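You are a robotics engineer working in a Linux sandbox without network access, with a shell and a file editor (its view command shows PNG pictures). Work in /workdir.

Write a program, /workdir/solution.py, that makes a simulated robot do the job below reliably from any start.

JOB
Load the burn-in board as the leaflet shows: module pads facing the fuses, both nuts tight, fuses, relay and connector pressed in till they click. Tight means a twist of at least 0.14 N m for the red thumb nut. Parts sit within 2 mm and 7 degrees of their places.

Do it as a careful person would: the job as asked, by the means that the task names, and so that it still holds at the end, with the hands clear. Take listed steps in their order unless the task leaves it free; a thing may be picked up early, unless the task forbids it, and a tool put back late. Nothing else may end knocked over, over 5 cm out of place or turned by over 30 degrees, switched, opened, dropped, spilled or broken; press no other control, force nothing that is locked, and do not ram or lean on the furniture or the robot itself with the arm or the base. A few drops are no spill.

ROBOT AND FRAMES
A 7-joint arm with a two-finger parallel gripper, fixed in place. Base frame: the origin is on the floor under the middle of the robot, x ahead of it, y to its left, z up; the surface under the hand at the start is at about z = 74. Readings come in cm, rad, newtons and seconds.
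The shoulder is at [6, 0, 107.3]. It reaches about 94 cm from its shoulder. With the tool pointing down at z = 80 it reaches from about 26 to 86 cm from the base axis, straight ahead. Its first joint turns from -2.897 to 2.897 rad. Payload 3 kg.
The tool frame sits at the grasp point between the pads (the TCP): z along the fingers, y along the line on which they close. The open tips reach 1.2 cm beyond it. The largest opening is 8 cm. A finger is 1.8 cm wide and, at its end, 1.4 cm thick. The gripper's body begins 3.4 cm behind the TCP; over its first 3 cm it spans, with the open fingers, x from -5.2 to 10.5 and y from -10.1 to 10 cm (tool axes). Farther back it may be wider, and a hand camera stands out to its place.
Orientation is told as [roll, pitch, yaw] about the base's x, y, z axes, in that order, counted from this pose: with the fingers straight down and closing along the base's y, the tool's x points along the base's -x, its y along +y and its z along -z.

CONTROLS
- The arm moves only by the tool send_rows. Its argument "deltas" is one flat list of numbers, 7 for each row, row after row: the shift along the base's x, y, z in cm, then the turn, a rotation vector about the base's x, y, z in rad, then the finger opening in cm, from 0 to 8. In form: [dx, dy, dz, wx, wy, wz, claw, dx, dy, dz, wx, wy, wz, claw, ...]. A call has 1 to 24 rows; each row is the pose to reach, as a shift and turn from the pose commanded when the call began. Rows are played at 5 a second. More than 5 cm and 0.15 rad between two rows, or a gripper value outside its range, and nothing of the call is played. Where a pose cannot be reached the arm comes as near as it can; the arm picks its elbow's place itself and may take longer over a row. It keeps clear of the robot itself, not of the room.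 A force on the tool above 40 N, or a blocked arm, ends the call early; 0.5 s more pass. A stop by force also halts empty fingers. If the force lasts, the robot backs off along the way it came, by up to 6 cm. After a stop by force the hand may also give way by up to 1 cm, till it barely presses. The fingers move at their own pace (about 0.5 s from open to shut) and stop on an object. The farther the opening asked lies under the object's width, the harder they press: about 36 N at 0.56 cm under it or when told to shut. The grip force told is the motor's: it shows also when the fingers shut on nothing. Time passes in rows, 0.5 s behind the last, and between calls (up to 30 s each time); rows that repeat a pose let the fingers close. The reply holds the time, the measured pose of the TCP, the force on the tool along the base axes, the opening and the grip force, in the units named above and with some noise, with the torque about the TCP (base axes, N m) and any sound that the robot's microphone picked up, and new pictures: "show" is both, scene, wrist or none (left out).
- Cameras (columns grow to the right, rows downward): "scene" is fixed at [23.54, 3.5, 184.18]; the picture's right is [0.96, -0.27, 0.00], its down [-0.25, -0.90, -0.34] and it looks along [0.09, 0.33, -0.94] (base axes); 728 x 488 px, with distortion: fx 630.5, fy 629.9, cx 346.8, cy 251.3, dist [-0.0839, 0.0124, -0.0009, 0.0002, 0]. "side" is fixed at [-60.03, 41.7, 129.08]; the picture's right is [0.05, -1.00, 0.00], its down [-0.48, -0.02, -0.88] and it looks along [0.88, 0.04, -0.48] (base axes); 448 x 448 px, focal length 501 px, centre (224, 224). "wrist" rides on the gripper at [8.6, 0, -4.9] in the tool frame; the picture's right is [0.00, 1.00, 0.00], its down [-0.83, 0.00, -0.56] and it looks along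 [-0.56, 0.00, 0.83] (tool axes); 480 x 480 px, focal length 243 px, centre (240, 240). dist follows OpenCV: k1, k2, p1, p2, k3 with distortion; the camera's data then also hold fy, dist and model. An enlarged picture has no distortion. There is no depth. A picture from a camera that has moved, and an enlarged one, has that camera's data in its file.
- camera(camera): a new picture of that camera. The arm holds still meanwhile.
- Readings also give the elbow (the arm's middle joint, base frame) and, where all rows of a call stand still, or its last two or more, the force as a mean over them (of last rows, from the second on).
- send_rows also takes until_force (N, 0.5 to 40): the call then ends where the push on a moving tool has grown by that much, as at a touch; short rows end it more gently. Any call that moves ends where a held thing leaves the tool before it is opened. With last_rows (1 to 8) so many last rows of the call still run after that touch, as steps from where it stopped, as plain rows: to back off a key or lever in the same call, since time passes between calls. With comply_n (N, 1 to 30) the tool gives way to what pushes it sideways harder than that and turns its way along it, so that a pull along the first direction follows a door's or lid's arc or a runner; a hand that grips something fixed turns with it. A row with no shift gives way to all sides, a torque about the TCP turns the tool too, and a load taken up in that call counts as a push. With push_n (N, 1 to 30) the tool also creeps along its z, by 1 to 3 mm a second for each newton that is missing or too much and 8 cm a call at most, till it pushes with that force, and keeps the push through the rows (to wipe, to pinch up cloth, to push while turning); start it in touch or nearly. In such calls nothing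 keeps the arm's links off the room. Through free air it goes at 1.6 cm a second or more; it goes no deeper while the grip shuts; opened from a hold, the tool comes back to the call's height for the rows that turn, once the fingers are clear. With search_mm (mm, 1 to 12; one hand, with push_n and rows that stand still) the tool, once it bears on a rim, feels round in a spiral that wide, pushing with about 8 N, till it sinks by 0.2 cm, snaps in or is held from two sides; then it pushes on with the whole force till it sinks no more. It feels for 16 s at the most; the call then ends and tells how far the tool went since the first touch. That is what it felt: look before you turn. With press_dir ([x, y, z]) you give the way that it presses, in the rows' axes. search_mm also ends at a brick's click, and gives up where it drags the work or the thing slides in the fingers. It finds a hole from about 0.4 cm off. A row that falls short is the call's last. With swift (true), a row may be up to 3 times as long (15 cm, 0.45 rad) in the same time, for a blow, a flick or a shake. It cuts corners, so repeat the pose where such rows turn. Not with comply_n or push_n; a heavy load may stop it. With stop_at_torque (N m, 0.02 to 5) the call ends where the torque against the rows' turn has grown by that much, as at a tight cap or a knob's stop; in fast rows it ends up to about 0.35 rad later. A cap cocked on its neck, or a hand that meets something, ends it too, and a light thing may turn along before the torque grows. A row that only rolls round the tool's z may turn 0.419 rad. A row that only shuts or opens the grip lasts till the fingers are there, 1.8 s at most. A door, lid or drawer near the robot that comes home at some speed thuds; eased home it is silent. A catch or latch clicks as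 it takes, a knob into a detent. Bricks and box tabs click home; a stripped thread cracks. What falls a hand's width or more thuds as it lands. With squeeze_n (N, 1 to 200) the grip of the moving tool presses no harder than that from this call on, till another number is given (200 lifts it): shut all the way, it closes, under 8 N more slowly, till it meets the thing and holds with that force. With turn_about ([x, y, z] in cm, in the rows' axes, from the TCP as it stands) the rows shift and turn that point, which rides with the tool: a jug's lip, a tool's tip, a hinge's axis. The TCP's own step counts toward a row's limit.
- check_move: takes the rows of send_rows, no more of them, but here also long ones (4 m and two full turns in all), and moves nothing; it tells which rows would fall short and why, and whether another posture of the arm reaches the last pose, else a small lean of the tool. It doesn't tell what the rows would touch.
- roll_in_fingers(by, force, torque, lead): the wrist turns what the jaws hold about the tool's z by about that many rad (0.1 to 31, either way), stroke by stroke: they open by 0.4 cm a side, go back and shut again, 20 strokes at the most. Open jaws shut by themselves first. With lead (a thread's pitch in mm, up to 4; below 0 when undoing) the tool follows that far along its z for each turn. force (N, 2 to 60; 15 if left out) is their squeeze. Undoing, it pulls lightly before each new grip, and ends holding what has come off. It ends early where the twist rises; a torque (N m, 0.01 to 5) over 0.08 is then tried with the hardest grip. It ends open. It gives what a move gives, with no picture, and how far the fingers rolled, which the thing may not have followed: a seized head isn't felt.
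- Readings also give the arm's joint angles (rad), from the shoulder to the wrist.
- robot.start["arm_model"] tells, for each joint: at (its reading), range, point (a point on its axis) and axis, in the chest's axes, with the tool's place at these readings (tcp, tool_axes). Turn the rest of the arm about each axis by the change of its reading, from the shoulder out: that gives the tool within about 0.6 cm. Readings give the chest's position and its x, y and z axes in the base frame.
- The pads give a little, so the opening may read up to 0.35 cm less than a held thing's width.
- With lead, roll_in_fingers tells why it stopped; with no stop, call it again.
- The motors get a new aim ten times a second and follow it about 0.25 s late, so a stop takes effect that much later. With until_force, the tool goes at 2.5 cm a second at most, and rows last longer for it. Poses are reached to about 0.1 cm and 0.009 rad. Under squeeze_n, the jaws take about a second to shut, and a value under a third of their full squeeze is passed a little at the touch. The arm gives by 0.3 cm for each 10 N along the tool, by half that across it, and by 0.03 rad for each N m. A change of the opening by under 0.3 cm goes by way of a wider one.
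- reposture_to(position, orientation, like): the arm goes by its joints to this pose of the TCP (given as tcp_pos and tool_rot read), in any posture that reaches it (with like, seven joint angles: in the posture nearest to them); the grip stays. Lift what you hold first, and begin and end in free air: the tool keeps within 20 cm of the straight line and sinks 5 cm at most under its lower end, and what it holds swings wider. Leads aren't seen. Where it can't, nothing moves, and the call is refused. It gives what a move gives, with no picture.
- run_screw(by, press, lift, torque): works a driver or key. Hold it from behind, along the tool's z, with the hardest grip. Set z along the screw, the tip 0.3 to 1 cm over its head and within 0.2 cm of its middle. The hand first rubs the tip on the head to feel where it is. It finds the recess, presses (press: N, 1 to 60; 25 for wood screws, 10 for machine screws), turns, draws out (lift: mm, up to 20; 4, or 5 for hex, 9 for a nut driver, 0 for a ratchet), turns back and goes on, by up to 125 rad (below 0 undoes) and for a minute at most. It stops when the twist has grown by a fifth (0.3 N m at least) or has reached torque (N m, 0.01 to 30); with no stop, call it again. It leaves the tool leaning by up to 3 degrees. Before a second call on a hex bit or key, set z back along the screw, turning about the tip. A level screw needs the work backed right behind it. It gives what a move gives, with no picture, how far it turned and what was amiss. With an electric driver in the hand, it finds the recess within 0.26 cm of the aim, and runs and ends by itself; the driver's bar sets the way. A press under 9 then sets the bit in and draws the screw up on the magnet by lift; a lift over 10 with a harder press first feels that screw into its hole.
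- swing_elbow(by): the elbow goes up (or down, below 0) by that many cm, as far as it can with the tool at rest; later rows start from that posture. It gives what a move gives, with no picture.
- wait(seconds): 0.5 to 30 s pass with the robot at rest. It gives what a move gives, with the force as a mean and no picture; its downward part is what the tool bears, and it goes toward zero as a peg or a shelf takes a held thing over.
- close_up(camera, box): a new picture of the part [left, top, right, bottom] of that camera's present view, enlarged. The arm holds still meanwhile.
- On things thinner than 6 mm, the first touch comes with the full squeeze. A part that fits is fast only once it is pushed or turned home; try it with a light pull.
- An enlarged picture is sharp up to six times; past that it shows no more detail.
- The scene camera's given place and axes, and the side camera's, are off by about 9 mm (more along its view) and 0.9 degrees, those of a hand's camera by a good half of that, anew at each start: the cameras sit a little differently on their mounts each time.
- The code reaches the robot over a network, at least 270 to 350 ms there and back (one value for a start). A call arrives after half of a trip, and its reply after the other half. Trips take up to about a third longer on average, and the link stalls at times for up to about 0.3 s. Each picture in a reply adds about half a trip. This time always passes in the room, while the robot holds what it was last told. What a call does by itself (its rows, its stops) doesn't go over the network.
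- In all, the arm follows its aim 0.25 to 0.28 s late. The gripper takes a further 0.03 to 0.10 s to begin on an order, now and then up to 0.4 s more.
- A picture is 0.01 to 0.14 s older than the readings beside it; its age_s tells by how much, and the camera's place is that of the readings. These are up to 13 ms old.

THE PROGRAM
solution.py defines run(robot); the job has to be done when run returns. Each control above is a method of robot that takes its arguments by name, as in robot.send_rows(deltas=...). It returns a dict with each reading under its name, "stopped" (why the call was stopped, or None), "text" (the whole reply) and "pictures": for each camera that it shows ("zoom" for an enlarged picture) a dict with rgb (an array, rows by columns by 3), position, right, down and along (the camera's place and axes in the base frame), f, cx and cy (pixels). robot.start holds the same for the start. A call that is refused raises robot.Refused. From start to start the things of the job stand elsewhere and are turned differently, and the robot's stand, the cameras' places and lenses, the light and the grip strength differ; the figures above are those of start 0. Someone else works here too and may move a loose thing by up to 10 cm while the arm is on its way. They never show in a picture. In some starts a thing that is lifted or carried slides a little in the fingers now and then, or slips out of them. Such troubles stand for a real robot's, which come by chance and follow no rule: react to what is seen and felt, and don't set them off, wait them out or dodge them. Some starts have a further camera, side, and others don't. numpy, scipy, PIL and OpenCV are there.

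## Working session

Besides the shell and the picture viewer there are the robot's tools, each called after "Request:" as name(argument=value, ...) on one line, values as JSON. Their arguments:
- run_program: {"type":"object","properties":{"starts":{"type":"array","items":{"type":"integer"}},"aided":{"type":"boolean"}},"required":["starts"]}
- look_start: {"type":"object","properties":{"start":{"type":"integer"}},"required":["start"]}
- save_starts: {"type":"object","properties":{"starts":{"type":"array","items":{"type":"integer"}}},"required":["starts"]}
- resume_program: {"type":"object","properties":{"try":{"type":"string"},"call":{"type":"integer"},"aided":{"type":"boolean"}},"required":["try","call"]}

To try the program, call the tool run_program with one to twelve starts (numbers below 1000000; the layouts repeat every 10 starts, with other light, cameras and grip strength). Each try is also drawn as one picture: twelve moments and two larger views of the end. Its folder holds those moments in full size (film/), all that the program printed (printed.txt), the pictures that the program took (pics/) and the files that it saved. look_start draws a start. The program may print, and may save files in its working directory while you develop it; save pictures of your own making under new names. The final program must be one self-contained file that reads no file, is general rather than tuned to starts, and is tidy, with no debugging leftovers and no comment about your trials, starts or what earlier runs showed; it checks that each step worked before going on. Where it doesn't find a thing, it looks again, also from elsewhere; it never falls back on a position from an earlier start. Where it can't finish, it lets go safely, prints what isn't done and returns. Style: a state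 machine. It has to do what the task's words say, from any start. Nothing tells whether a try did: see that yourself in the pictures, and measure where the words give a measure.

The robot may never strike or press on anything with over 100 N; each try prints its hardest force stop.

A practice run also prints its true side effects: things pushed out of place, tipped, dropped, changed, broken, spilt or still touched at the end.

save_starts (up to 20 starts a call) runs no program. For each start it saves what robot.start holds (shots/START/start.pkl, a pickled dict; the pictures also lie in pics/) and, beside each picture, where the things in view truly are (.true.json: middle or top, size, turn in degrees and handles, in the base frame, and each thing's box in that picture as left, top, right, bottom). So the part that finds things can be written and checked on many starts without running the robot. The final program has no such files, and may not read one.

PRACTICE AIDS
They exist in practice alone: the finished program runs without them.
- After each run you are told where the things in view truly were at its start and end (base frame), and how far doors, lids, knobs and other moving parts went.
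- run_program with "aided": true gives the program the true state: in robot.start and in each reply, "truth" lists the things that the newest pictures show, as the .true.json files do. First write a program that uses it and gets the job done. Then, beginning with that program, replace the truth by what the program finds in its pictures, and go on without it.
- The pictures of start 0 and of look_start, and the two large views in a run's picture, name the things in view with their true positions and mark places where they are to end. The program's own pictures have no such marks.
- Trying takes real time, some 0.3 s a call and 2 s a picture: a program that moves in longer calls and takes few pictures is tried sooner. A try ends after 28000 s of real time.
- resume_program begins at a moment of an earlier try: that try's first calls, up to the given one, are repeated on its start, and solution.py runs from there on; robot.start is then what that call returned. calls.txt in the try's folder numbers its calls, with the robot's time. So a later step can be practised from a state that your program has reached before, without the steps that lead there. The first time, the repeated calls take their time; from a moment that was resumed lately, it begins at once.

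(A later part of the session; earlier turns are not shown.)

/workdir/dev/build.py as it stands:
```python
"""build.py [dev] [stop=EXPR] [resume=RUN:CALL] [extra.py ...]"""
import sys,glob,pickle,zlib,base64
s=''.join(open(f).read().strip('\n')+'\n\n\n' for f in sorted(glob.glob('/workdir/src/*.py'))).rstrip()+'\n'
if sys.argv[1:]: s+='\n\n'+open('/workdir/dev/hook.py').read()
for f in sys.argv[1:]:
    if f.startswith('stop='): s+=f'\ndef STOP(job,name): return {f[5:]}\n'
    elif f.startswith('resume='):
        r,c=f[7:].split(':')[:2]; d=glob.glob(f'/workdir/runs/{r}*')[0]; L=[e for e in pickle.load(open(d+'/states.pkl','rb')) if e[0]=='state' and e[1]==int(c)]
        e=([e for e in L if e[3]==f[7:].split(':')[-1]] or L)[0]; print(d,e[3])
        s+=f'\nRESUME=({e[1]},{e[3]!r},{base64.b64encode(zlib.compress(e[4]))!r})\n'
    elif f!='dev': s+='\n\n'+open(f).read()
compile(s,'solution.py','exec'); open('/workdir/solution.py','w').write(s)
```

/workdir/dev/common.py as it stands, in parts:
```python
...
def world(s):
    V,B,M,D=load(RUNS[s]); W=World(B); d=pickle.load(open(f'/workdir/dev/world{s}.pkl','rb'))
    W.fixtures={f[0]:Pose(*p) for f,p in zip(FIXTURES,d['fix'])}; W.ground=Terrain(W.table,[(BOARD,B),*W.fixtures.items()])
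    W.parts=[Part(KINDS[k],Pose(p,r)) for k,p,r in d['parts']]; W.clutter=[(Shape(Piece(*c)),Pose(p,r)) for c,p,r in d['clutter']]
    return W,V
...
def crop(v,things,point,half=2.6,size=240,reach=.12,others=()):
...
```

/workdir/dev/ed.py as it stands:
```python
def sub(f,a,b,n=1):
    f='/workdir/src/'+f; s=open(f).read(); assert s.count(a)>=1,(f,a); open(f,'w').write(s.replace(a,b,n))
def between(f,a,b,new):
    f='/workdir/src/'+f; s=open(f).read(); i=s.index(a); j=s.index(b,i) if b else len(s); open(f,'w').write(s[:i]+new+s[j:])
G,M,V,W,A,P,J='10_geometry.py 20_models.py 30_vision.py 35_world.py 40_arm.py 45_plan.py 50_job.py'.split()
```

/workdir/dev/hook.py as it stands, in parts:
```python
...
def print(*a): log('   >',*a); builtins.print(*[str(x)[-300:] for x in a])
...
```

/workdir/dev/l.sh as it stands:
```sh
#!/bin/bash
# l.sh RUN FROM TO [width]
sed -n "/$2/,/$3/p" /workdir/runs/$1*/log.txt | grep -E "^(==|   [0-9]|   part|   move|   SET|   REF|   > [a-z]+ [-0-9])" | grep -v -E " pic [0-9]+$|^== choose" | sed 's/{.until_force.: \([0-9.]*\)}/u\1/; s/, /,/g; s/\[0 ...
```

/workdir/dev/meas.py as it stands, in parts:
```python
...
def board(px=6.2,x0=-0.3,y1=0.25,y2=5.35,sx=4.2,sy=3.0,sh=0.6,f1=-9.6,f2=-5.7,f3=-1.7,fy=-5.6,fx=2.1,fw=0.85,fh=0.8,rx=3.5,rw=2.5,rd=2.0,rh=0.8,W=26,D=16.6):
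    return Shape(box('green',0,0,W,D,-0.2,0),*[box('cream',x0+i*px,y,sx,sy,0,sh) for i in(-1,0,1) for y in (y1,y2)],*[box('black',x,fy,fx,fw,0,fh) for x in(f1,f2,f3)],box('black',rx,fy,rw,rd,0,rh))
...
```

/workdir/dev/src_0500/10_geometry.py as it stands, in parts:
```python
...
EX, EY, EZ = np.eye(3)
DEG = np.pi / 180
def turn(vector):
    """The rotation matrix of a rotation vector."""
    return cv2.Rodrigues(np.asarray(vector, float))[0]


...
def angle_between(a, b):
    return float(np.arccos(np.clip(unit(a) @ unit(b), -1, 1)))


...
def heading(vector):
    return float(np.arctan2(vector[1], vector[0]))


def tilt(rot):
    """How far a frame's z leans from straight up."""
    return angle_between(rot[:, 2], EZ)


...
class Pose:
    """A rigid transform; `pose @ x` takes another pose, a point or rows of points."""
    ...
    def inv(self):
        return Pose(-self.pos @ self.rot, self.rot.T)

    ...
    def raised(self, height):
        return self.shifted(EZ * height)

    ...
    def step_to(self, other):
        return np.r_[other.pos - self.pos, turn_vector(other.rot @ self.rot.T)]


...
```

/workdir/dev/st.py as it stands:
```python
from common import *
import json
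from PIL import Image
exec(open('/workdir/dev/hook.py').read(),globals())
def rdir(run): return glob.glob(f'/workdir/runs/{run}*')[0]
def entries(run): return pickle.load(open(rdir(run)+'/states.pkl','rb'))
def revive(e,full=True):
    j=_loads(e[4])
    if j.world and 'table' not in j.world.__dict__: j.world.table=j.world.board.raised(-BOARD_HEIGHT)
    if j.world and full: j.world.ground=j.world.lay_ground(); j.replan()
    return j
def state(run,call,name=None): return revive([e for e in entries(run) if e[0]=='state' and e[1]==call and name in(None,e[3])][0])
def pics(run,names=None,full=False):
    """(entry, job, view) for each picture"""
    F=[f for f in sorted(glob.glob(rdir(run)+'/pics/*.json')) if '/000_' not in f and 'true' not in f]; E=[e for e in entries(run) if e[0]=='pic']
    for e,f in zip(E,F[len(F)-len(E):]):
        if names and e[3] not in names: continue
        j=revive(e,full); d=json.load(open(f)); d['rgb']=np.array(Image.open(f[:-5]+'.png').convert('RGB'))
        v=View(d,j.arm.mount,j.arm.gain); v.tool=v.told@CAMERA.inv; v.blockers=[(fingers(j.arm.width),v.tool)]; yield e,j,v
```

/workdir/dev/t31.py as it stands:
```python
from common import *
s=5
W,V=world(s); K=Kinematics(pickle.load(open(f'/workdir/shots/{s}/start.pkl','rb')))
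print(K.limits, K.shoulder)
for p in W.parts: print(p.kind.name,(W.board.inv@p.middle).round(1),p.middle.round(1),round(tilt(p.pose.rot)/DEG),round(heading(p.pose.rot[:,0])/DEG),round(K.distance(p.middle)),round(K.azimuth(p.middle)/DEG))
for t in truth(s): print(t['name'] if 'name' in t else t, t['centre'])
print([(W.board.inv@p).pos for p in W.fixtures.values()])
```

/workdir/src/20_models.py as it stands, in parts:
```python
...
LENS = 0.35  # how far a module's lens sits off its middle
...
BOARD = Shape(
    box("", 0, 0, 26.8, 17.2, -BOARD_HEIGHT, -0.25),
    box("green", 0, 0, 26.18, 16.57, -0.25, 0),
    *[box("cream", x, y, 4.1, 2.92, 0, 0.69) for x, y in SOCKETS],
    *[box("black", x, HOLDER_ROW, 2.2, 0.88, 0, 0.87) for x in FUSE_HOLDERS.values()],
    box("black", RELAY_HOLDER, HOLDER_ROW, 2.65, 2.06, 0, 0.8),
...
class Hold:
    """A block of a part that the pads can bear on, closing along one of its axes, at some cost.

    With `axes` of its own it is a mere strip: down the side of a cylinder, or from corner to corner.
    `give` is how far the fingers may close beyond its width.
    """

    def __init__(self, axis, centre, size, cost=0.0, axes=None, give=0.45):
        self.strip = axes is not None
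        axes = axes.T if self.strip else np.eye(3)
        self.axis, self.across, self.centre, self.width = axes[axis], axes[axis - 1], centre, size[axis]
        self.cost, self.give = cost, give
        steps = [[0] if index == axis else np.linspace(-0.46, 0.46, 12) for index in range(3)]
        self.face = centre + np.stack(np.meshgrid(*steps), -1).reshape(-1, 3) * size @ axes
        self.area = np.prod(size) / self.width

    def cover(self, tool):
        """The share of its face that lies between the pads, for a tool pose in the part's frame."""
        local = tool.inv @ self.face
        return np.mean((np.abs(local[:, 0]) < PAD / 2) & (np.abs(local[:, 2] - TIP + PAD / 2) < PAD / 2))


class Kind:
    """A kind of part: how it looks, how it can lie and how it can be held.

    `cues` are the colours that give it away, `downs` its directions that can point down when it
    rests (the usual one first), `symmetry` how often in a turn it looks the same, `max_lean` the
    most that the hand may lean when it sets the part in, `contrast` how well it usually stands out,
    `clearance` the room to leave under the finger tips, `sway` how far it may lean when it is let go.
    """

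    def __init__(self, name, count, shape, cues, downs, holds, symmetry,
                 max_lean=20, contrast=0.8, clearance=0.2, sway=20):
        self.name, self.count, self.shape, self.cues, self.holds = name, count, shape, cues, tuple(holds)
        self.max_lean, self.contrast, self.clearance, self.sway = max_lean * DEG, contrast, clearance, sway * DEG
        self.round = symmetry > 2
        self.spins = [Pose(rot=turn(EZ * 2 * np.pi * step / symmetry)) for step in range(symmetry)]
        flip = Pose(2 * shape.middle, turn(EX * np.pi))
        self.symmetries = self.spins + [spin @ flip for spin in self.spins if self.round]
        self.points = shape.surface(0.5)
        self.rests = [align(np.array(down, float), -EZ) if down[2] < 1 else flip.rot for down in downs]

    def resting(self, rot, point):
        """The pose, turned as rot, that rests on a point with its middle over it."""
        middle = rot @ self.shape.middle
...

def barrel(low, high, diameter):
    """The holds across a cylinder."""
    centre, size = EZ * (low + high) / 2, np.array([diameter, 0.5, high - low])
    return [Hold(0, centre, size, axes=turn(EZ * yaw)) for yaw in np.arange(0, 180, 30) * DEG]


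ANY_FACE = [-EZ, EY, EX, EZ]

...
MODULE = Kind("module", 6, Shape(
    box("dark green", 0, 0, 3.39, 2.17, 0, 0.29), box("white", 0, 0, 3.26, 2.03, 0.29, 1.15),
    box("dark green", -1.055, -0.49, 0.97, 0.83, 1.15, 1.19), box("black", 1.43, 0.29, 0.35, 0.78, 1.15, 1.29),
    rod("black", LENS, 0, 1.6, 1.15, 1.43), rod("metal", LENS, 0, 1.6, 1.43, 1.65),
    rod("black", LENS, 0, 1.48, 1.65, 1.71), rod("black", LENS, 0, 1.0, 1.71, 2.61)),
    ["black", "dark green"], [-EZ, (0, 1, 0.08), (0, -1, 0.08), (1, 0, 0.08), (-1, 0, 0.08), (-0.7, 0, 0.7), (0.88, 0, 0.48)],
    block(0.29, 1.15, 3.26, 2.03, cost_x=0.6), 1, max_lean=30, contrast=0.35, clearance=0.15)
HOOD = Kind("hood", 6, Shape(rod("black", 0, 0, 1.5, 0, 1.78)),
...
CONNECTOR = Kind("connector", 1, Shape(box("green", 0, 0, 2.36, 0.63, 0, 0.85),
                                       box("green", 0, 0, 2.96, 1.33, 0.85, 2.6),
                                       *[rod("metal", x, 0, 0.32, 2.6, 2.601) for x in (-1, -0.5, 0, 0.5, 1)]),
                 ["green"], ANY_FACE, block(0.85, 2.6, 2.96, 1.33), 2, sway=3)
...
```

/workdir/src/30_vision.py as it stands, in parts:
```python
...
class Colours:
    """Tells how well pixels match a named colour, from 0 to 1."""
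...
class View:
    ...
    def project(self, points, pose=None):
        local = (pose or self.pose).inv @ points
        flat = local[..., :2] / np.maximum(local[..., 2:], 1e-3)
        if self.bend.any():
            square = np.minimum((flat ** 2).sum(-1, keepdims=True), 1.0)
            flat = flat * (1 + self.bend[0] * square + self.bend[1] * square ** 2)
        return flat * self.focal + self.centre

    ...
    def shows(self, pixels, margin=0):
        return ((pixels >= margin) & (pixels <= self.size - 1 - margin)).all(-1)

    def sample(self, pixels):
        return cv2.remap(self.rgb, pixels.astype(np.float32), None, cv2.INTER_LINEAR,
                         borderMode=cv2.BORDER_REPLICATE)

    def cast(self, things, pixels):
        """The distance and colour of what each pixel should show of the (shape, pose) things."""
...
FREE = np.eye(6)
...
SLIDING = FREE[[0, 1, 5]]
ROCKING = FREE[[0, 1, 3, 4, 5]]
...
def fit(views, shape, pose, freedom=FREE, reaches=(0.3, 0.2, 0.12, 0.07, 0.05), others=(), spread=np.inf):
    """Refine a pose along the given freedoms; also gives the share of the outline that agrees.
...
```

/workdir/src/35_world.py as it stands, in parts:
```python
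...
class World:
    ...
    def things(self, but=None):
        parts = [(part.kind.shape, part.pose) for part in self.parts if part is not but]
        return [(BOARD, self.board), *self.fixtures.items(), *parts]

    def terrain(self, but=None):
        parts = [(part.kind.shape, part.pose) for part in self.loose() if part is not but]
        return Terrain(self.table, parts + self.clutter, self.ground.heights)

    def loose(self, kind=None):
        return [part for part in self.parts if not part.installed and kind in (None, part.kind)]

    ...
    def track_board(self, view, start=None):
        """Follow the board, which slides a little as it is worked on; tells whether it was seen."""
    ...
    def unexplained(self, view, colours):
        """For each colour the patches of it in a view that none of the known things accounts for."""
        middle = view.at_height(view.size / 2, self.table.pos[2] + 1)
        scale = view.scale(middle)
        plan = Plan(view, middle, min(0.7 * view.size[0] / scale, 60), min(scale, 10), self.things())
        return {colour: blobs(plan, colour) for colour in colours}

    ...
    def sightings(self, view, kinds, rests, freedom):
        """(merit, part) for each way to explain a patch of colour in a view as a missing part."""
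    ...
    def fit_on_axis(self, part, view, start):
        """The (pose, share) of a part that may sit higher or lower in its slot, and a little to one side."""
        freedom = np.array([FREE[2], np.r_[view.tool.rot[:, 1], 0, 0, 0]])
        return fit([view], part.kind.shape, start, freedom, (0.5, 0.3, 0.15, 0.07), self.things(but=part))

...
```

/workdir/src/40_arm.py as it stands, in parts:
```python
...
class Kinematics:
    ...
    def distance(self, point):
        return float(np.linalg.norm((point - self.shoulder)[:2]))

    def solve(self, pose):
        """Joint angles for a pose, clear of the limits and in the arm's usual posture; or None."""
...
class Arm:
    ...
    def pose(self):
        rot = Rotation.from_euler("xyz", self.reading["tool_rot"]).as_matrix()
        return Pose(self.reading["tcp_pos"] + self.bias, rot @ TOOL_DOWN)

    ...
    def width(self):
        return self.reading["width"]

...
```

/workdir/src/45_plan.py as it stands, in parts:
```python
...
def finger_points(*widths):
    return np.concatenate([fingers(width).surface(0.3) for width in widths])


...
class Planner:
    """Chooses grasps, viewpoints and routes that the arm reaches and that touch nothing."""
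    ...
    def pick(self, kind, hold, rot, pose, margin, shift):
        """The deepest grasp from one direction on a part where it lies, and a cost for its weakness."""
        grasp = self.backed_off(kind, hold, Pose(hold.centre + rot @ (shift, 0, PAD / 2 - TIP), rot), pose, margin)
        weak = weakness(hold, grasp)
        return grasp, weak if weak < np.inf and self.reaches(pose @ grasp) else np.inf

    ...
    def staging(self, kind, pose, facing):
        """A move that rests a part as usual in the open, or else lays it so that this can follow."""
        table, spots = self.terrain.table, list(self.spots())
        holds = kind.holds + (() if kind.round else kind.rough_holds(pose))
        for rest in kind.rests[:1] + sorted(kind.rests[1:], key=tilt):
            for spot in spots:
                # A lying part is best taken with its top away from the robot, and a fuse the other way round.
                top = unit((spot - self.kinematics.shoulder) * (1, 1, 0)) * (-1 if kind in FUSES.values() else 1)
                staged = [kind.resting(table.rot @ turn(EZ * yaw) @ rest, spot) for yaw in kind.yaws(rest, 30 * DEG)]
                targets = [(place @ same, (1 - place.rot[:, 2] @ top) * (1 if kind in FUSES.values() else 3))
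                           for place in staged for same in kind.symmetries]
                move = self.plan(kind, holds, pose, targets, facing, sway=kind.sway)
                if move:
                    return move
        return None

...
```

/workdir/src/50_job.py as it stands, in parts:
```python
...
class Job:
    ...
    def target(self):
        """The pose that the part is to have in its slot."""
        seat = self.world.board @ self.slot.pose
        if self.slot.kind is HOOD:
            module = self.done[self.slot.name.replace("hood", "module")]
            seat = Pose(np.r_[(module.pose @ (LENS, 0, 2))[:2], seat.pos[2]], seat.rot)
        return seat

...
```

```bash
cd /workdir/dev; python3 - <<'E'
from ed import *
sub(M,'''    `give` is how far the fingers may close beyond its width.
    """

    def __init__(self, axis, centre, size, cost=0.0, axes=None, give=0.45):''','''    `give` is how far the fingers may close beyond its width, `lift` how far over its centre the pads go.
    """

    def __init__(self, axis, centre, size, cost=0.0, axes=None, give=0.45, lift=0.0):''')
sub(M,'''        self.cost, self.give = cost, give
''','''        self.cost, self.give, self.aim = cost, give, centre + EZ * lift
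''')
sub(M,'''    `clearance` the room to leave under the finger tips, `sway` how far it may lean when it is let go.
    """

    def __init__(self, name, count, shape, cues, downs, holds, symmetry,
                 max_lean=20, contrast=0.8, clearance=0.2, sway=20):
        self.name, self.count, self.shape, self.cues, self.holds = name, count, shape, cues, tuple(holds)
''','''    `clearance` the room to leave under the finger tips, `sway` how far it may lean when it is let go.
    `spare_holds` serve only to bring it to a better place.
    """

    def __init__(self, name, count, shape, cues, downs, holds, symmetry,
                 max_lean=20, contrast=0.8, clearance=0.2, sway=20, spare_holds=()):
        self.name, self.count, self.shape, self.cues = name, count, shape, cues
        self.holds, self.spare_holds = tuple(holds), tuple(spare_holds)
''')
between(M,'''def barrel(''','''ANY_FACE''','''def barrel(low, high, diameter, x=0.0, step=30, **options):
    """The holds across a cylinder."""
    centre, size = np.array([x, 0, (low + high) / 2]), np.array([diameter, 0.5, high - low])
    return [Hold(0, centre, size, axes=turn(EZ * yaw), **options) for yaw in np.arange(0, 180, step) * DEG]


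''')
sub(M,'''contrast=0.35, clearance=0.15)''','''contrast=0.35, clearance=0.15,
    spare_holds=barrel(1.75, 2.6, 1.0, LENS, 15, cost=3.0, lift=0.85))''')
sub(P,'Pose(hold.centre + rot @','Pose(hold.aim + rot @')
sub(P,'''holds = kind.holds + (() if''','''holds = kind.holds + kind.spare_holds + (() if''')
E
cat >> t31.py <<'E'
import time
p=W.parts[2]; pl=Planner(K,W.terrain(but=p)); t=time.time()
m=pl.staging(MODULE,p.pose,EX); print(time.time()-t)
if m:
    T=p.pose@m.grasp; print(m.cost,m.hold.width,m.hold.cover(m.grasp),angle_between(T.rot[:,2],-EZ)/DEG,heading(T.rot[:,2])/DEG,T.rot[:,0],m.grasp.pos,K.solve(T),W.board.inv@m.target.pos,tilt(m.target.rot)/DEG)
    print('self',MODULE.shape.distance(m.grasp@finger_points(1.05,1.7)).min())
E
python3 t31.py | tail -4
```

```text
[array([-27.669,  -1.478,  -1.42 ]), array([28.79 , -1.473, -1.42 ]), array([-0.343, 17.771, -0.87 ])]
15.821627140045166
7.1872815984866945 1.0 0.6944444444444444 26.999999999999996 64.46813014292866 [0.384 0.804 0.454] [ 0.254 -0.096  3.292] [ 1.325  1.461 -0.022  0.596 -0.119  0.625 -2.859] [  2.5  -14.    -1.42] 0.0
self 0.02502469651724548
```

```bash
cd /workdir; python3 dev/build.py "stop=GIVEUP(job,name,each=2,early=4,total=9)"
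```

```text
(no output)
```

Request:
run_program(starts=[30])

```text
start 30: the program ran to its end; ended at 263 s after 127 calls; force stops 0; side effects: none; picture: runs/022_start30/film.png
truly, at the start (base frame, cm): camera module middle [-0.7, 50.8, 75.3], turned -158.0 degrees; lens hood middle [20.2, 34.3, 74.9], turned -172.0 degrees; camera module middle [25.2, 73.0, 75.3], turned 90.0 degrees; lens hood middle [26.8, 29.6, 74.9], turned 61.0 degrees; camera module middle [23.3, 62.5, 75.8], turned -45.0 degrees; lens hood middle [4.3, 57.1, 75.4], turned 162.0 degrees; camera module middle [15.9, 77.6, 75.3], turned 144.0 degrees; lens hood middle [11.6, 37.1, 74.9], turned 1.0 degrees; camera module middle [4.3, 47.3, 75.3], turned 174.0 degrees; lens hood middle [-5.2, 57.4, 74.9], turned -19.0 degrees; camera module middle [13.0, 55.0, 75.8], turned -174.0 degrees; lens hood middle [29.1, 24.3, 74.9], turned -103.0 degrees; hold-down plate middle [56.6, 27.2, 76.5], turned -45.0 degrees; red thumb nut middle [40.2, 51.3, 74.7], turned 122.0 degrees; red thumb nut middle [44.5, 13.0, 75.2], turned -146.0 degrees; purple blade fuse middle [57.7, 12.9, 74.8], turned -38.0 degrees
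truly, at the end (base frame, cm): camera module middle [31.0, 51.5, 77.0], turned -45.0 degrees; lens hood middle [20.2, 34.3, 74.9], turned -172.0 degrees; camera module middle [25.2, 73.0, 75.3], turned 90.0 degrees; lens hood middle [26.8, 29.6, 74.9], turned 61.0 degrees; camera module middle [35.4, 47.1, 77.2], turned -45.0 degrees; lens hood middle [4.3, 57.1, 75.4], turned 162.0 degrees; camera module middle [15.9, 77.6, 75.3], turned 144.0 degrees; lens hood middle [11.6, 37.1, 74.9], turned 1.0 degrees; camera module middle [4.3, 47.3, 75.3], turned 174.0 degrees; lens hood middle [-5.2, 57.4, 74.9], turned -19.0 degrees; camera module middle [23.0, 44.3, 77.6], turned -86.0 degrees; lens hood middle [29.1, 24.3, 74.9], turned -103.0 degrees; hold-down plate middle [56.6, 27.2, 76.5], turned -45.0 degrees; red thumb nut middle [40.2, 51.3, 74.7], turned 122.0 degrees; red thumb nut middle [44.5, 13.0, 75.2], turned -146.0 degrees; purple blade fuse middle [57.7, 12.9, 74.8], turned -38.0 degrees
module 2: the part has slipped out of the fingers
module 2: stopped in row 4: the force on the tool changed by as much as was asked; the commanded pose now lies on the row's line, as far along as the tool got
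module 2: stopped in row 4: the force on the tool changed by as much as was asked; the commanded pose now lies on the row's line, as far along as the tool got
module 2: the part has slipped out of the fingers
real 351 sim 262.4 calls 127 pics 48 done 1
```

```bash
cd /workdir; dev/l.sh 022 "== survey" "XXXX" 170 | tail -120; grep -i missing runs/022*/log.txt
```

```text
== survey @19 w37
 t35 r13 [-5.61,-4.23,17.42] yaw -1.4 [0.03,-5.75,36.5] F [0.0,0.1,0.1] w 8.0 
 t39 r8 [-27.97,5.8,1.62] [-28.15,-0.08,38.08] F [1.0,-0.1,0.2] w 8.0 
 t45 r14 [56.04,0.05,-0.0] [27.98,0.03,38.09] F [-0.1,0.0,-0.1] w 8.0 
== inspect @33 module 1 w79
 t72 r15 [-53.67,-11.31,-26.29] yaw -0.4 [-25.55,-11.13,11.6] F [-0.5,-0.1,0.9] w 8.0 
 t74 r3 [-2.79,-6.46,-4.95] [-28.5,-17.49,6.72] F [0.2,-0.5,0.7] w 8.0 
 part [-28.42,-17.71,-0.12] tilt 0.0 share 0.78 0.04 0.020
 move carry cost 0.07 lean [0,0] area 0.93 tool [-28.42,-17.71,0.34] [-6.6,5.4,2.04]
== pick @37 module 1 w100
 t79 r2 [0.03,-0.1,-2.07] [-28.5,-17.56,4.67] F [0.3,-0.0,1.2] w 2.78 
 t80 r2 [0.02,-0.05,-1.49] [-28.46,-17.65,3.2] F [0.4,-0.6,-0.6] w 2.78 
 t82 r6 [z-2.56] u4 [-28.36,-17.7,0.69] F [-0.4,-0.2,-0.1] w 2.78 
 t84 r3 [z-0.4] u3 [-28.4,-17.69,0.39] F [0.5,-0.6,0.3] w 2.78 
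 t85 r1 [-28.39,-17.7,0.4] F [-0.3,0.1,-0.3] w 2.07 
 t86 r3 [z2.0] [-28.31,-17.74,2.33] F [0.8,0.2,0.5] w 2.07 
== carry @43 module 1 w110
 t91 r20 [21.8,23.11,3.28] yaw 2.0 [-6.59,5.41,5.5] F [-0.2,-0.6,-0.1] w 2.07 
 t92 r1 [-6.59,5.39,5.49] F [0.1,0.4,-0.2] w 2.07 
 t94 r4 [z-1.5] u5 [-6.62,5.32,4.04] F [0.3,0.1,-0.7] w 2.07 
 part [-6.63,5.42,3.52] tilt 0.2 share 0.67 1 0.67 [-0.02 -0.02 -0.01] [-0. 0.003 -0. ] board 0.96 [0.03 0.01]
== insert @47 module 1 w119
 t96 r3 [0.03,-0.01,-1.24] u5 err [0.04,0.19,0.71] F [-0.2,0.5,0.3] w 2.07 
 t97 r1 [-0.03,-0.13,0.0] err [-0.01,0.01,0.69] F [0.4,-0.2,-0.5] w 2.07 
 t100 r5 [z-0.89] u5 err [0.01,-0.03,-0.01] F [-0.4,0.4,0.2] w 2.07 TOUCH 
 t101 r1 [-6.59,5.3,2.07] F [-0.1,0.0,0.1] w 2.78 
 t103 r5 [z5.5] [-6.55,5.2,7.55] F [-0.7,-0.1,-0.7] w 2.78 
== verify @52 module 1 w128
 part [-6.54,5.36,1.59] tilt 0.0 share 0.72 [ 0.06 -0.04 0. ] board 0.92 [0.03 0.01]
== inspect @53 module 2 w132
 t107 r6 [-20.14,2.34,4.7] [-26.92,7.72,12.31] F [0.1,-0.1,-0.2] w 7.95 
 t109 r3 [7.06,0.03,-5.01] [-19.74,7.69,7.26] F [-0.8,1.2,-0.3] w 7.95 
 part [-19.73,7.73,0.39] tilt 0.0 share 0.74 0.06 0.026
 move carry cost 0.08 lean [0,0] area 0.93 tool [-19.73,7.73,0.84] [-0.4,5.4,2.04]
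== pick @57 module 2 w140
 t113 r2 [0.01,0.01,-2.09] [-19.74,7.62,5.11] F [-0.5,0.6,-0.7] w 2.77 
 t115 r2 [0.0,0.03,-1.48] [-19.7,7.76,3.66] F [-0.5,-0.2,0.5] w 2.77 
 t117 r6 [z-2.52] u4 [-19.72,7.69,1.16] F [-0.8,-0.2,-0.1] w 2.77 
 t118 r2 [z-0.37] u3 [-19.7,7.68,0.72] F [0.3,0.6,0.0] w 2.77 
 t119 r1 [-19.69,7.67,0.71] F [-0.0,-0.2,-0.1] w 2.07 
 t121 r3 [z2.0] [-19.65,7.62,2.65] F [0.7,-1.0,-0.3] w 2.07 
== carry @63 module 2 w149
 t124 r11 [19.36,-2.33,2.53] [-0.31,5.51,5.16] F [-0.7,0.7,-0.5] w 2.07 
 t126 r4 [z-1.5] u5 [-0.26,5.4,3.81] F [0.2,0.2,-0.5] w 0.93 
 SETBACK the part has slipped out of the fingers
 part [-19.73,7.73,0.39] tilt 0.0 share 0.74 0.06 0.026 board 0.92 [0.03 0.01]
 > module 2: the part has slipped out of the fingers
== recover @65 module 2 w155
 t127 r1 {'squeeze_n': 200} [-0.27,5.41,3.82] F [-0.4,0.1,-0.2] w 0.81 
 t128 r1 [-0.28,5.4,3.82] F [0.4,0.1,-0.1] w 1.51 
 t130 r6 [z4.0] u10 [-0.26,5.38,7.74] F [-0.4,-0.1,-1.1] w 1.51 
== look_at_slot @68 module 2 w158
 t134 r13 [-0.05,-0.03,1.7] yaw -1.6 [-0.27,5.31,9.48] F [0.5,0.4,0.2] w 8.04 
== look_nearby @70 module 2 w162
 t137 r6 [0.05,0.04,19.21] yaw 0.2 [-0.23,5.34,28.72] F [-0.4,-0.8,0.2] w 8.04 
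== survey @73 module 2 w168
 t141 r5 [0.27,-10.95,7.73] yaw -0.2 [-0.0,-5.53,36.3] F [-0.1,-0.4,-0.2] w 8.04 
 t144 r7 [-21.49,5.3,-7.32] yaw 0.4 [-21.66,-0.43,29.25] F [0.2,-0.5,-0.3] w 8.04 
 t150 r14 [56.05,0.02,-0.05] [34.63,-0.45,28.76] F [-0.8,0.8,0.4] w 8.04 
== inspect @88 module 2 w230
 t186 r14 [-51.86,0.9,-16.69] yaw -1.0 [-17.1,0.57,12.3] F [0.2,0.4,0.7] w 8.04 
 t188 r3 [-4.47,-5.46,-5.0] [-21.68,-5.22,7.16] F [0.2,0.2,0.1] w 8.04 
 part [-21.75,-5.0,0.39] tilt 0.0 share 0.79 0.02 0.007
 move carry cost 0.08 lean [0,0] area 0.93 tool [-21.75,-5.0,0.84] [-0.4,5.4,2.04]
== pick @92 module 2 w258
 t193 r2 [-0.03,0.02,-2.06] [-21.6,-5.15,5.08] F [0.4,-0.0,0.4] w 2.72 
 t194 r2 [-0.04,0.05,-1.47] [-21.68,-5.03,3.67] F [-1.0,-0.3,-0.2] w 2.72 
 t196 r6 [z-2.53] u4 [-21.82,-4.88,1.23] F [0.1,-0.0,0.2] w 2.72 
 t198 r3 [z-0.44] u3 [-21.83,-4.85,0.87] F [0.9,1.1,-0.6] w 2.72 
 t199 r1 [-21.84,-4.85,0.88] F [0.2,-0.1,0.2] w 2.06 
 t201 r3 [z2.0] [-21.8,-4.93,2.9] F [-0.5,-0.4,-1.1] w 2.06 
== carry @98 module 2 w269
 t206 r20 [21.29,10.4,5.76] yaw 2.3 [-0.61,5.49,8.49] F [0.6,1.3,-0.2] w 2.06 
 t207 r3 [z-3.0] [-0.56,5.54,5.45] F [0.1,0.4,-0.1] w 2.02 
 t208 r4 [z-1.5] u5 [-0.49,5.52,4.93] F [-0.5,0.1,1.7] w 2.02 TOUCH 
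 SETBACK the force on the tool changed by as much as was asked; the commanded pose now lies on the row's line,as far along as the tool got
 part [-21.75,-5.0,0.39] tilt 0.0 share 0.79 0.02 0.007 board 0.69 [0.04 0.1 ]
 > module 2: the force on the tool changed by as much as was asked; the commanded pose now lies on the row's line,as far along as the tool got
== recover @101 module 2 w280
 t210 r1 {'squeeze_n': 200} [-0.6,5.44,4.93] F [-0.0,0.0,0.6] w 2.02 
 t212 r9 [z2.5] u6 [-0.51,5.5,7.49] F [-0.7,0.8,0.5] w 2.02 
== put_back @103 module 2 w287
 t217 r20 [-21.35,-10.38,-3.55] yaw -2.3 [-21.82,-4.75,3.89] F [0.6,-0.4,0.5] w 2.02 
 t219 r6 [-0.02,-0.11,-2.51] u3 [-21.95,-4.92,1.41] F [-0.1,-0.1,-0.1] w 2.02 
 t221 r11 [z-1.5] u2 [-21.94,-4.95,0.8] F [0.2,0.1,0.6] w 2.04 TOUCH 
 t223 r1 [-21.94,-4.96,0.79] F [-0.0,0.4,-0.1] w 2.79 
 t224 r5 [z5.5] [-22.01,-5.02,6.46] F [-0.7,-0.4,-0.2] w 2.79 
== look_nearby @108 module 2 w303
 t228 r11 [-0.03,-0.05,20.78] yaw 1.3 [-22.08,-4.9,27.06] F [-0.5,-0.4,-0.7] w 7.99 
== inspect @111 module 2 w311
 t234 r11 [4.48,5.4,-14.79] yaw -1.3 [-17.46,0.45,12.37] F [-0.2,0.6,-0.1] w 7.99 
 t236 r3 [-4.45,-5.42,-5.03] [-21.98,-4.94,7.31] F [0.6,-0.0,-1.0] w 7.99 
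 part [-21.95,-5.04,0.39] tilt 0.0 share 0.81 0.03 0.017
 move carry cost 0.08 lean [0,0] area 0.93 tool [-21.95,-5.04,0.84] [-0.4,5.4,2.04]
== pick @115 module 2 w322
 t240 r2 [0.01,-0.07,-2.1] [-21.92,-5.05,5.26] F [0.2,-0.5,1.0] w 2.79 
 t242 r2 [-0.01,0.0,-1.52] [-21.92,-5.07,3.74] F [0.3,0.7,-0.7] w 2.79 
 t244 r6 [z-2.6] u4 [-21.88,-5.06,1.1] F [-1.0,-0.6,-0.7] w 2.79 
 t245 r2 [z-0.31] u3 [-21.87,-5.09,0.77] F [-0.6,0.0,-0.2] w 2.79 
 t246 r1 [-21.86,-5.1,0.76] F [0.2,-0.2,0.0] w 2.1 
 t248 r3 [z2.0] [-21.85,-5.13,2.77] F [0.4,-0.3,0.2] w 2.1 
== carry @121 module 2 w331
 t253 r20 [21.54,10.44,5.58] yaw 2.3 [-0.38,5.44,8.37] F [-0.2,-0.6,0.1] w 2.1 
 t254 r3 [z-2.99] [-0.39,5.4,5.45] F [1.2,0.4,0.6] w 2.1 
 t256 r4 [z-1.5] u5 [-0.45,5.41,4.8] F [0.2,-0.2,3.0] w 2.1 TOUCH 
 SETBACK the force on the tool changed by as much as was asked; the commanded pose now lies on the row's line,as far along as the tool got
 part [-21.95,-5.04,0.39] tilt 0.0 share 0.81 0.03 0.017 board 0.69 [0.04 0.1 ]
 > module 2: the force on the tool changed by as much as was asked; the commanded pose now lies on the row's line,as far along as the tool got
== recover @124 module 2 w342
 t257 r1 {'squeeze_n': 200} [-0.42,5.31,4.84] F [0.2,0.2,0.6] w 2.1 
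 t259 r9 [z2.5] u6 [-0.45,5.39,7.24] F [-0.4,0.2,-0.6] w 2.1 
== put_back @126 module 2 w348
 t262 r20 [-21.42,-10.51,-3.54] yaw -2.3 [-11.17,-11.99,5.35] F [-1.6,-0.1,-0.8] w 0.0 the held thing left the tool 
 SETBACK the part has slipped out of the fingers
 > module 2: the part has slipped out of the fingers
== recover @127 module 2 w351
 > real 351 sim 262.4 calls 127 pics 48 done 1
   missing [] mount [ 0.1982 -0.1326 -0.4165  0.0011 -0.0023 -0.002 ] board [31.87 43.14 75.46] -44.97 bias [-0.034 -0.027  0.007]
   missing [] mount [ 0.1982 -0.1326 -0.4165  0.0011 -0.0023 -0.002 ] board [31.88 43.15 75.46] -44.89 bias [-0.032 -0.04  -0.005]
```

View /workdir/runs/022_start30/film.png

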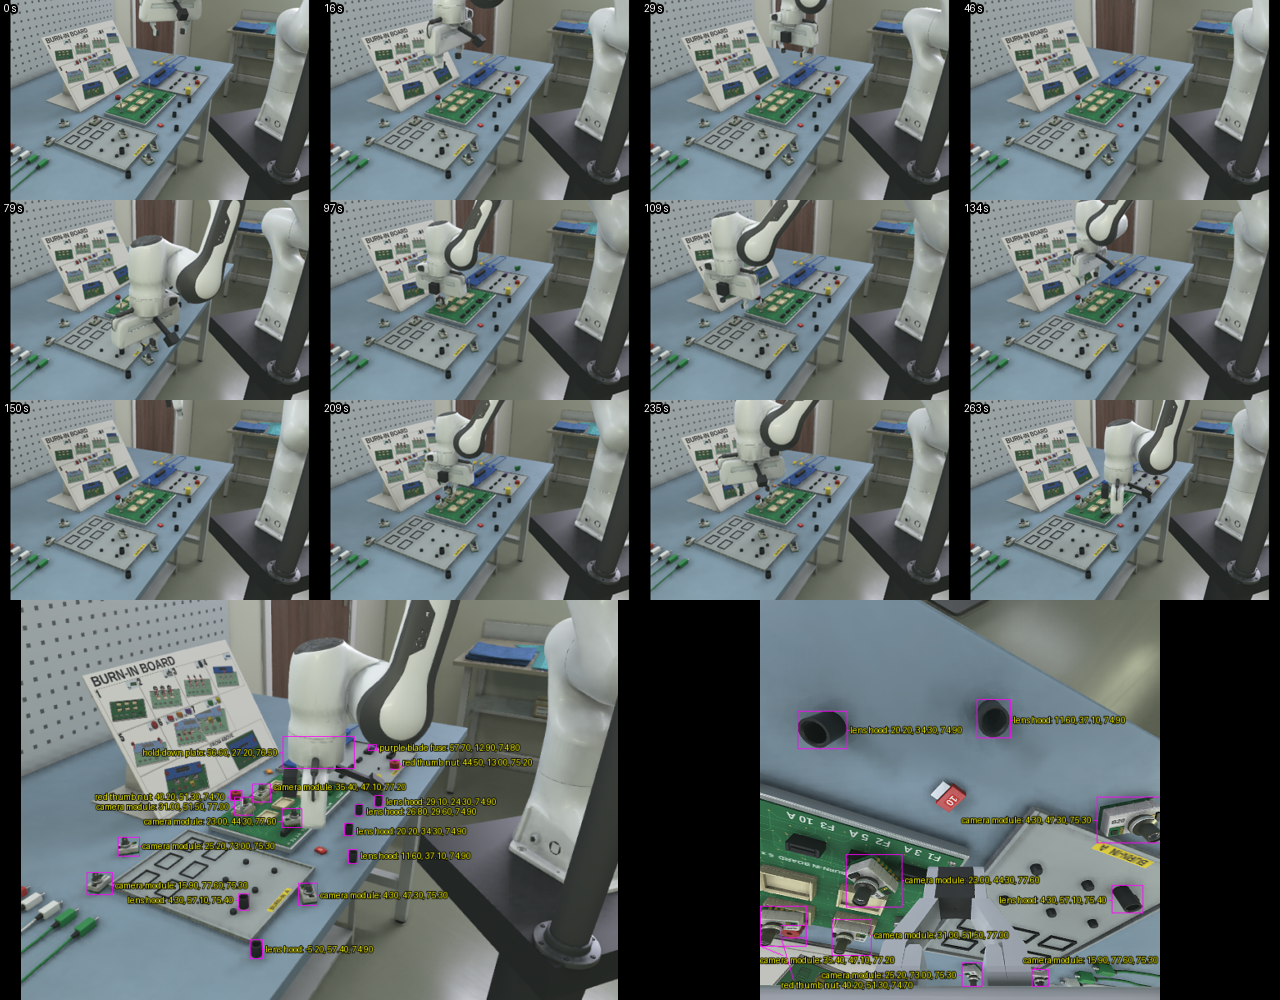

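```bash
cd /workdir/dev; cat > t32.py <<'E'
from st import *
run='022'
P=list(pics(run,['look_at_slot','look_nearby'],True))[:3]
e,j,v=P[0]; W=j.world; B=W.board; part=j.part; seat=B@j.seat
W.track_board(v); print(W.share)
pose,share=W.fit_on_axis(part,v,seat.raised(.1)); print(share,pose.pos-seat.pos)
p2,s2=fit([v],MODULE.shape,seat.raised(.2),FREE,(.5,.3,.2,.12,.07),W.things(but=part)); print(s2,seat.step_to(p2))
ims=[crop(v,[(MODULE.shape,pose)],seat.pos+EZ,3.5,400),crop(v,[(MODULE.shape,p2)],seat.pos+EZ,3.5,400)]
e,j,v=P[2]; W=j.world
ims.append(crop(v,[],seat.pos+EZ,5,400))
print(v.wide,[ (B.inv@q.middle).round(1).tolist()+[round(q.area,1),c] for c,L in W.unexplained(v,['black','dark green','white']).items() for q in L])
for rests,fr in ((1,SLIDING),(None,ROCKING)):
    for m,p in W.sightings(v,[MODULE],rests,fr): print(rests,round(m,2),(B.inv@p.middle).round(1),round(tilt(p.pose.rot)/DEG))
j=state(run,88,'inspect')
for p in j.world.parts:
    if p.kind is MODULE: print(p.kind.name,(B.inv@p.middle).round(1),round(tilt(p.pose.rot)/DEG))
cv2.imwrite('/workdir/pics/a.png',np.hstack(ims)[...,::-1])
E
python3 t32.py
```

```text
0.9805825242718447
0.2546419098143236 [ 0.204 -0.204  0.267]
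0.4043478260869565 [ 0.115  0.246 -0.209  0.128  0.149  0.226]
False [[-15.3, 6.8, -0.4, 2.8, 'black'], [0.1, 6.2, -0.4, 1.3, 'black'], [-17.1, 8.7, -0.4, 9.1, 'white'], [-13.1, 3.8, -0.4, 0.5, 'white'], [12.4, 4.0, -0.4, 0.3, 'white'], [-13.4, 8.5, -0.4, 0.1, 'white']]
None 0.13 [0.2 6.2 2.3] 94
None 0.15 [0.4 6.1 2.4] 91
module [-6.6  5.4  1.6] 0
module [-25.8  16.5  -0.1] 0
module [-35.7  13.2  -0.1] 0
module [-22.4 -16.5  -0.1] 0
module [-21.7  -4.9   0.4] 0
module [-44.5   7.1   0.2] 106
```

View /workdir/pics/a.png

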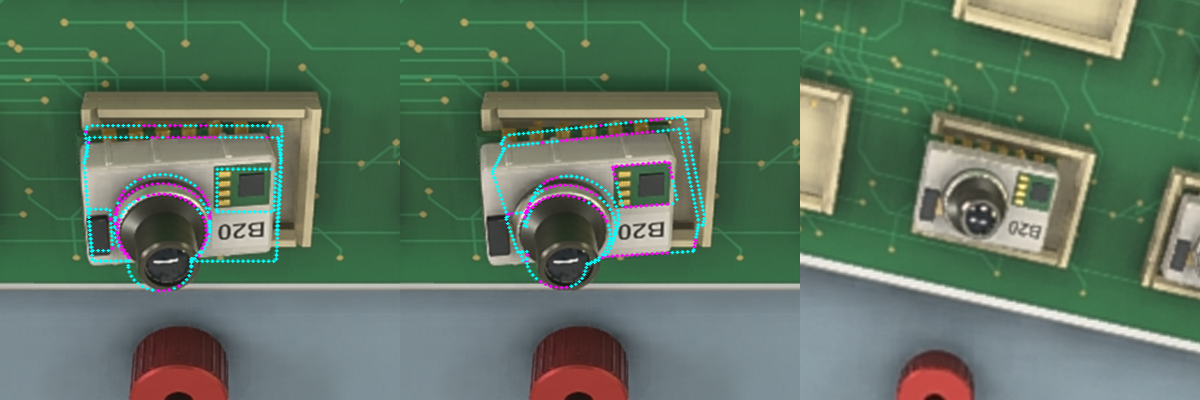

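```bash
cd /workdir; for d in runs/01[1-9]* runs/02*; do [ -f $d/log.txt ] && echo "$d picks $(grep -c '^== pick' $d/log.txt) slips $(grep -c 'SETBACK.*\(slipped\|left the tool\)' $d/log.txt) setbacks $(grep -c SETBACK $d/log.txt)"; done; grep -h -B3 "SETBACK.*\(slipped\|left the tool\)" runs/01[1-9]*/log.txt runs/020*/log.txt | cut -c1-200; ls runs/022*; cat runs/022*/calls.txt | sed -n '60,70p'
```

```text
runs/011_start1 picks 3 slips 0 setbacks 0
runs/012_start1 picks 6 slips 0 setbacks 1
runs/013_start1 picks 0 slips 0 setbacks 1
runs/014_start1 picks 1 slips 1 setbacks 1
runs/015_start22 picks 11 slips 0 setbacks 0
runs/016_start27 picks 17 slips 0 setbacks 3
runs/017_start27 picks 1 slips 0 setbacks 2
runs/018_start28 picks 12 slips 1 setbacks 4
runs/019_start38 picks 20 slips 4 setbacks 8
runs/020_start26 picks 24 slips 0 setbacks 8
runs/021_start20 picks 7 slips 1 setbacks 4
runs/022_start30 picks 4 slips 2 setbacks 4
== carry @249 hood 4
   250 t450 r5 [2.62, 14.09, 5.34]  -> [-6.21, 0.34, 7.15] F [0.0, 0.0, 0.2] w 0.0  
   251 t451 r2 [0.0, 0.0, -1.5]  -> [-6.16, 0.31, 7.11] F [0.6, 0.7, -0.8] w 0.0 stopped in row 1: the held thing left the tool 
   SETBACK stopped in row 1: the held thing left the tool; the commanded pose is now the measured one
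--
   286 t524 r3 [0.0, 0.0, 2.0]  -> [-26.54, 9.8, 2.62] F [0.4, -2.0, -2.8] w 1.45  
== carry @286 hood 6 w689
   287 t527 r14 [32.71, -9.71, 4.75]  -> [-4.49, 3.38, 8.41] F [1.4, -0.3, -0.2] w 0.03 stopped in row 10: the held thing left the tool 
   SETBACK the part has slipped out of the fingers
--
   246 t459 r12 [0.5, 0.08, -1.06] {'until_force': 20} -> [-26.71, 9.29, 2.32] F [-0.0, 2.1, 0.9] w 0.0 stopped in row 2: TOUCH 
   247 t460 r3 [0.0, 0.0, 0.6]  -> [-26.72, 9.14, 2.74] F [0.6, -1.1, -0.2] w 0.0  
   248 t461 r2 [0.07, -0.25, -0.5]  -> [-26.65, 8.9, 2.28] F [4.4, -6.9, 17.3] w 0.0  
   SETBACK the part has slipped out of the fingers
--
   376 t671 r3 [0.0, 0.0, -0.41] {'until_force': 3} -> [-24.49, 8.71, 1.23] F [0.7, -0.6, 0.9] w 2.2  {'stops so far': '1, the hardest at 40 N'}
   377 t672 r1 [0.0, 0.0, 0.0]  -> [-24.46, 8.7, 1.26] F [-0.1, -0.0, 0.4] w 1.39  {'stops so far': '1, the hardest at 40 N'}
   378 t674 r3 [0.0, 0.0, 2.0]  -> [-24.53, 8.68, 2.5] F [0.1, 0.6, 0.9] w 0.0 stopped in row 3: the held thing left the tool {'stops so far': '1, the hardest at 40 N'}
   SETBACK the part has slipped out of the fingers
--
   560 t1006 r10 [0.12, -0.04, -0.92] {'until_force': 20} -> [11.45, 3.22, 7.09] F [0.2, -0.9, 3.6] w 0.01 stopped in row 8: TOUCH {'stops so far': '1, the hardest at 40 N'}
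   561 t1008 r3 [0.0, 0.0, 0.6]  -> [11.44, 3.1, 7.36] F [0.4, 0.4, 0.8] w 0.01  {'stops so far': '1, the hardest at 40 N'}
   562 t1009 r3 [-0.66, -0.29, -0.4]  -> [10.82, 2.81, 7.04] F [-0.5, -0.9, 0.3] w 0.01  {'stops so far': '1, the hardest at 40 N'}
   SETBACK the part has slipped out of the fingers
--
   590 t1052 r11 [0.23, -0.04, -1.0] {'until_force': 20} -> [10.98, 3.32, 7.07] F [-0.4, -0.9, 4.6] w 0.0 stopped in row 6: TOUCH {'stops so far': '1, the hardest at 40 N'}
   591 t1054 r3 [0.0, 0.0, 0.6]  -> [10.95, 3.13, 7.42] F [0.0, -1.1, -1.0] w 0.0  {'stops so far': '1, the hardest at 40 N'}
   592 t1055 r2 [-0.34, -0.3, -0.34]  -> [10.62, 2.88, 7.07] F [-0.2, -0.5, 0.2] w 0.0  {'stops so far': '1, the hardest at 40 N'}
   SETBACK the part has slipped out of the fingers
calls.txt
film
film.png
log.txt
pics
printed.txt
solution.py
states.pkl
60 116.7 s send_rows
61 117.9 s send_rows
62 119.2 s send_rows
63 120.7 s send_rows
64 123.9 s send_rows
65 125.6 s send_rows
66 126.6 s send_rows
67 127.8 s send_rows
68 130.2 s send_rows
69 133.8 s send_rows
70 134.1 s close_up
```

```bash
cd /workdir/dev; cat > t33.py <<'E'
from st import *
ims=[]
for e,j,v in pics('020',['carry','verify','inspect']):
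    if j.slot and j.slot.name=='connector' and j.part:
        p=(v.tool@j.held) if j.held is not None else j.part.pose
        ims.append(crop(v,[],p@CONNECTOR.shape.middle,4,300))
cv2.imwrite('/workdir/pics/a.png',np.vstack([np.hstack((ims+[ims[0]*0]*8)[i:i+4]) for i in (0,4)])[...,::-1])
# colours of connector and pcb in the surveys of several runs
for run in ('016','018','019','020','021','022'):
    P=list(pics(run,['survey']))[:11]; j=state(run,P[-1][0][1],'choose'); W=j.world
    c=W.loose(CONNECTOR)[0]; out=[]
    for e,_,v in P:
        u=v.project(c.middle)
        if v.wide or not v.shows(u,30): continue
        g=np.stack(np.meshgrid(np.arange(-25,26),np.arange(-25,26)),-1).reshape(-1,2)+u
        d,col=v.cast([(CONNECTOR.shape,c.pose)],g); px=v.sample(g[col=='green'][None])[0]; C=Colours(px)
        out.append(f"{np.percentile(px[:,1],[10,50,90]).round()} h{np.median(C.hue):.0f} s{np.median(C.saturation):.2f}")
    v=P[0][2]; g=v.project(W.board@np.array([(x,y,0) for x in np.arange(-12,12,.3) for y in np.arange(-8,8,.3)])); d,col=v.cast([(BOARD,W.board)],g); px=v.sample(g[col=='green'][None])[0]; C=Colours(px)
    print(run,out,'pcb',np.percentile(px[:,1],[10,50,90]).round(),f"h{np.median(C.hue):.0f} s{np.median(C.saturation):.2f}")
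E
python3 t33.py
```

```text
016 ['[ 76. 124. 128.] h131 s0.41'] pcb [ 98. 112. 125.] h133 s0.35
018 ['[131. 140. 143.] h130 s0.39', '[116. 123. 127.] h130 s0.39'] pcb [117. 131. 148.] h133 s0.34
019 ['[124. 131. 134.] h130 s0.39', '[128. 136. 139.] h130 s0.39'] pcb [ 92. 103. 119.] h133 s0.35
020 ['[126. 136. 139.] h131 s0.40'] pcb [ 92. 104. 117.] h133 s0.34
021 ['[ 88. 121. 128.] h132 s0.39'] pcb [ 96. 111. 126.] h134 s0.36
022 ['[ 88. 132. 138.] h132 s0.38'] pcb [ 89. 101. 113.] h134 s0.36
```

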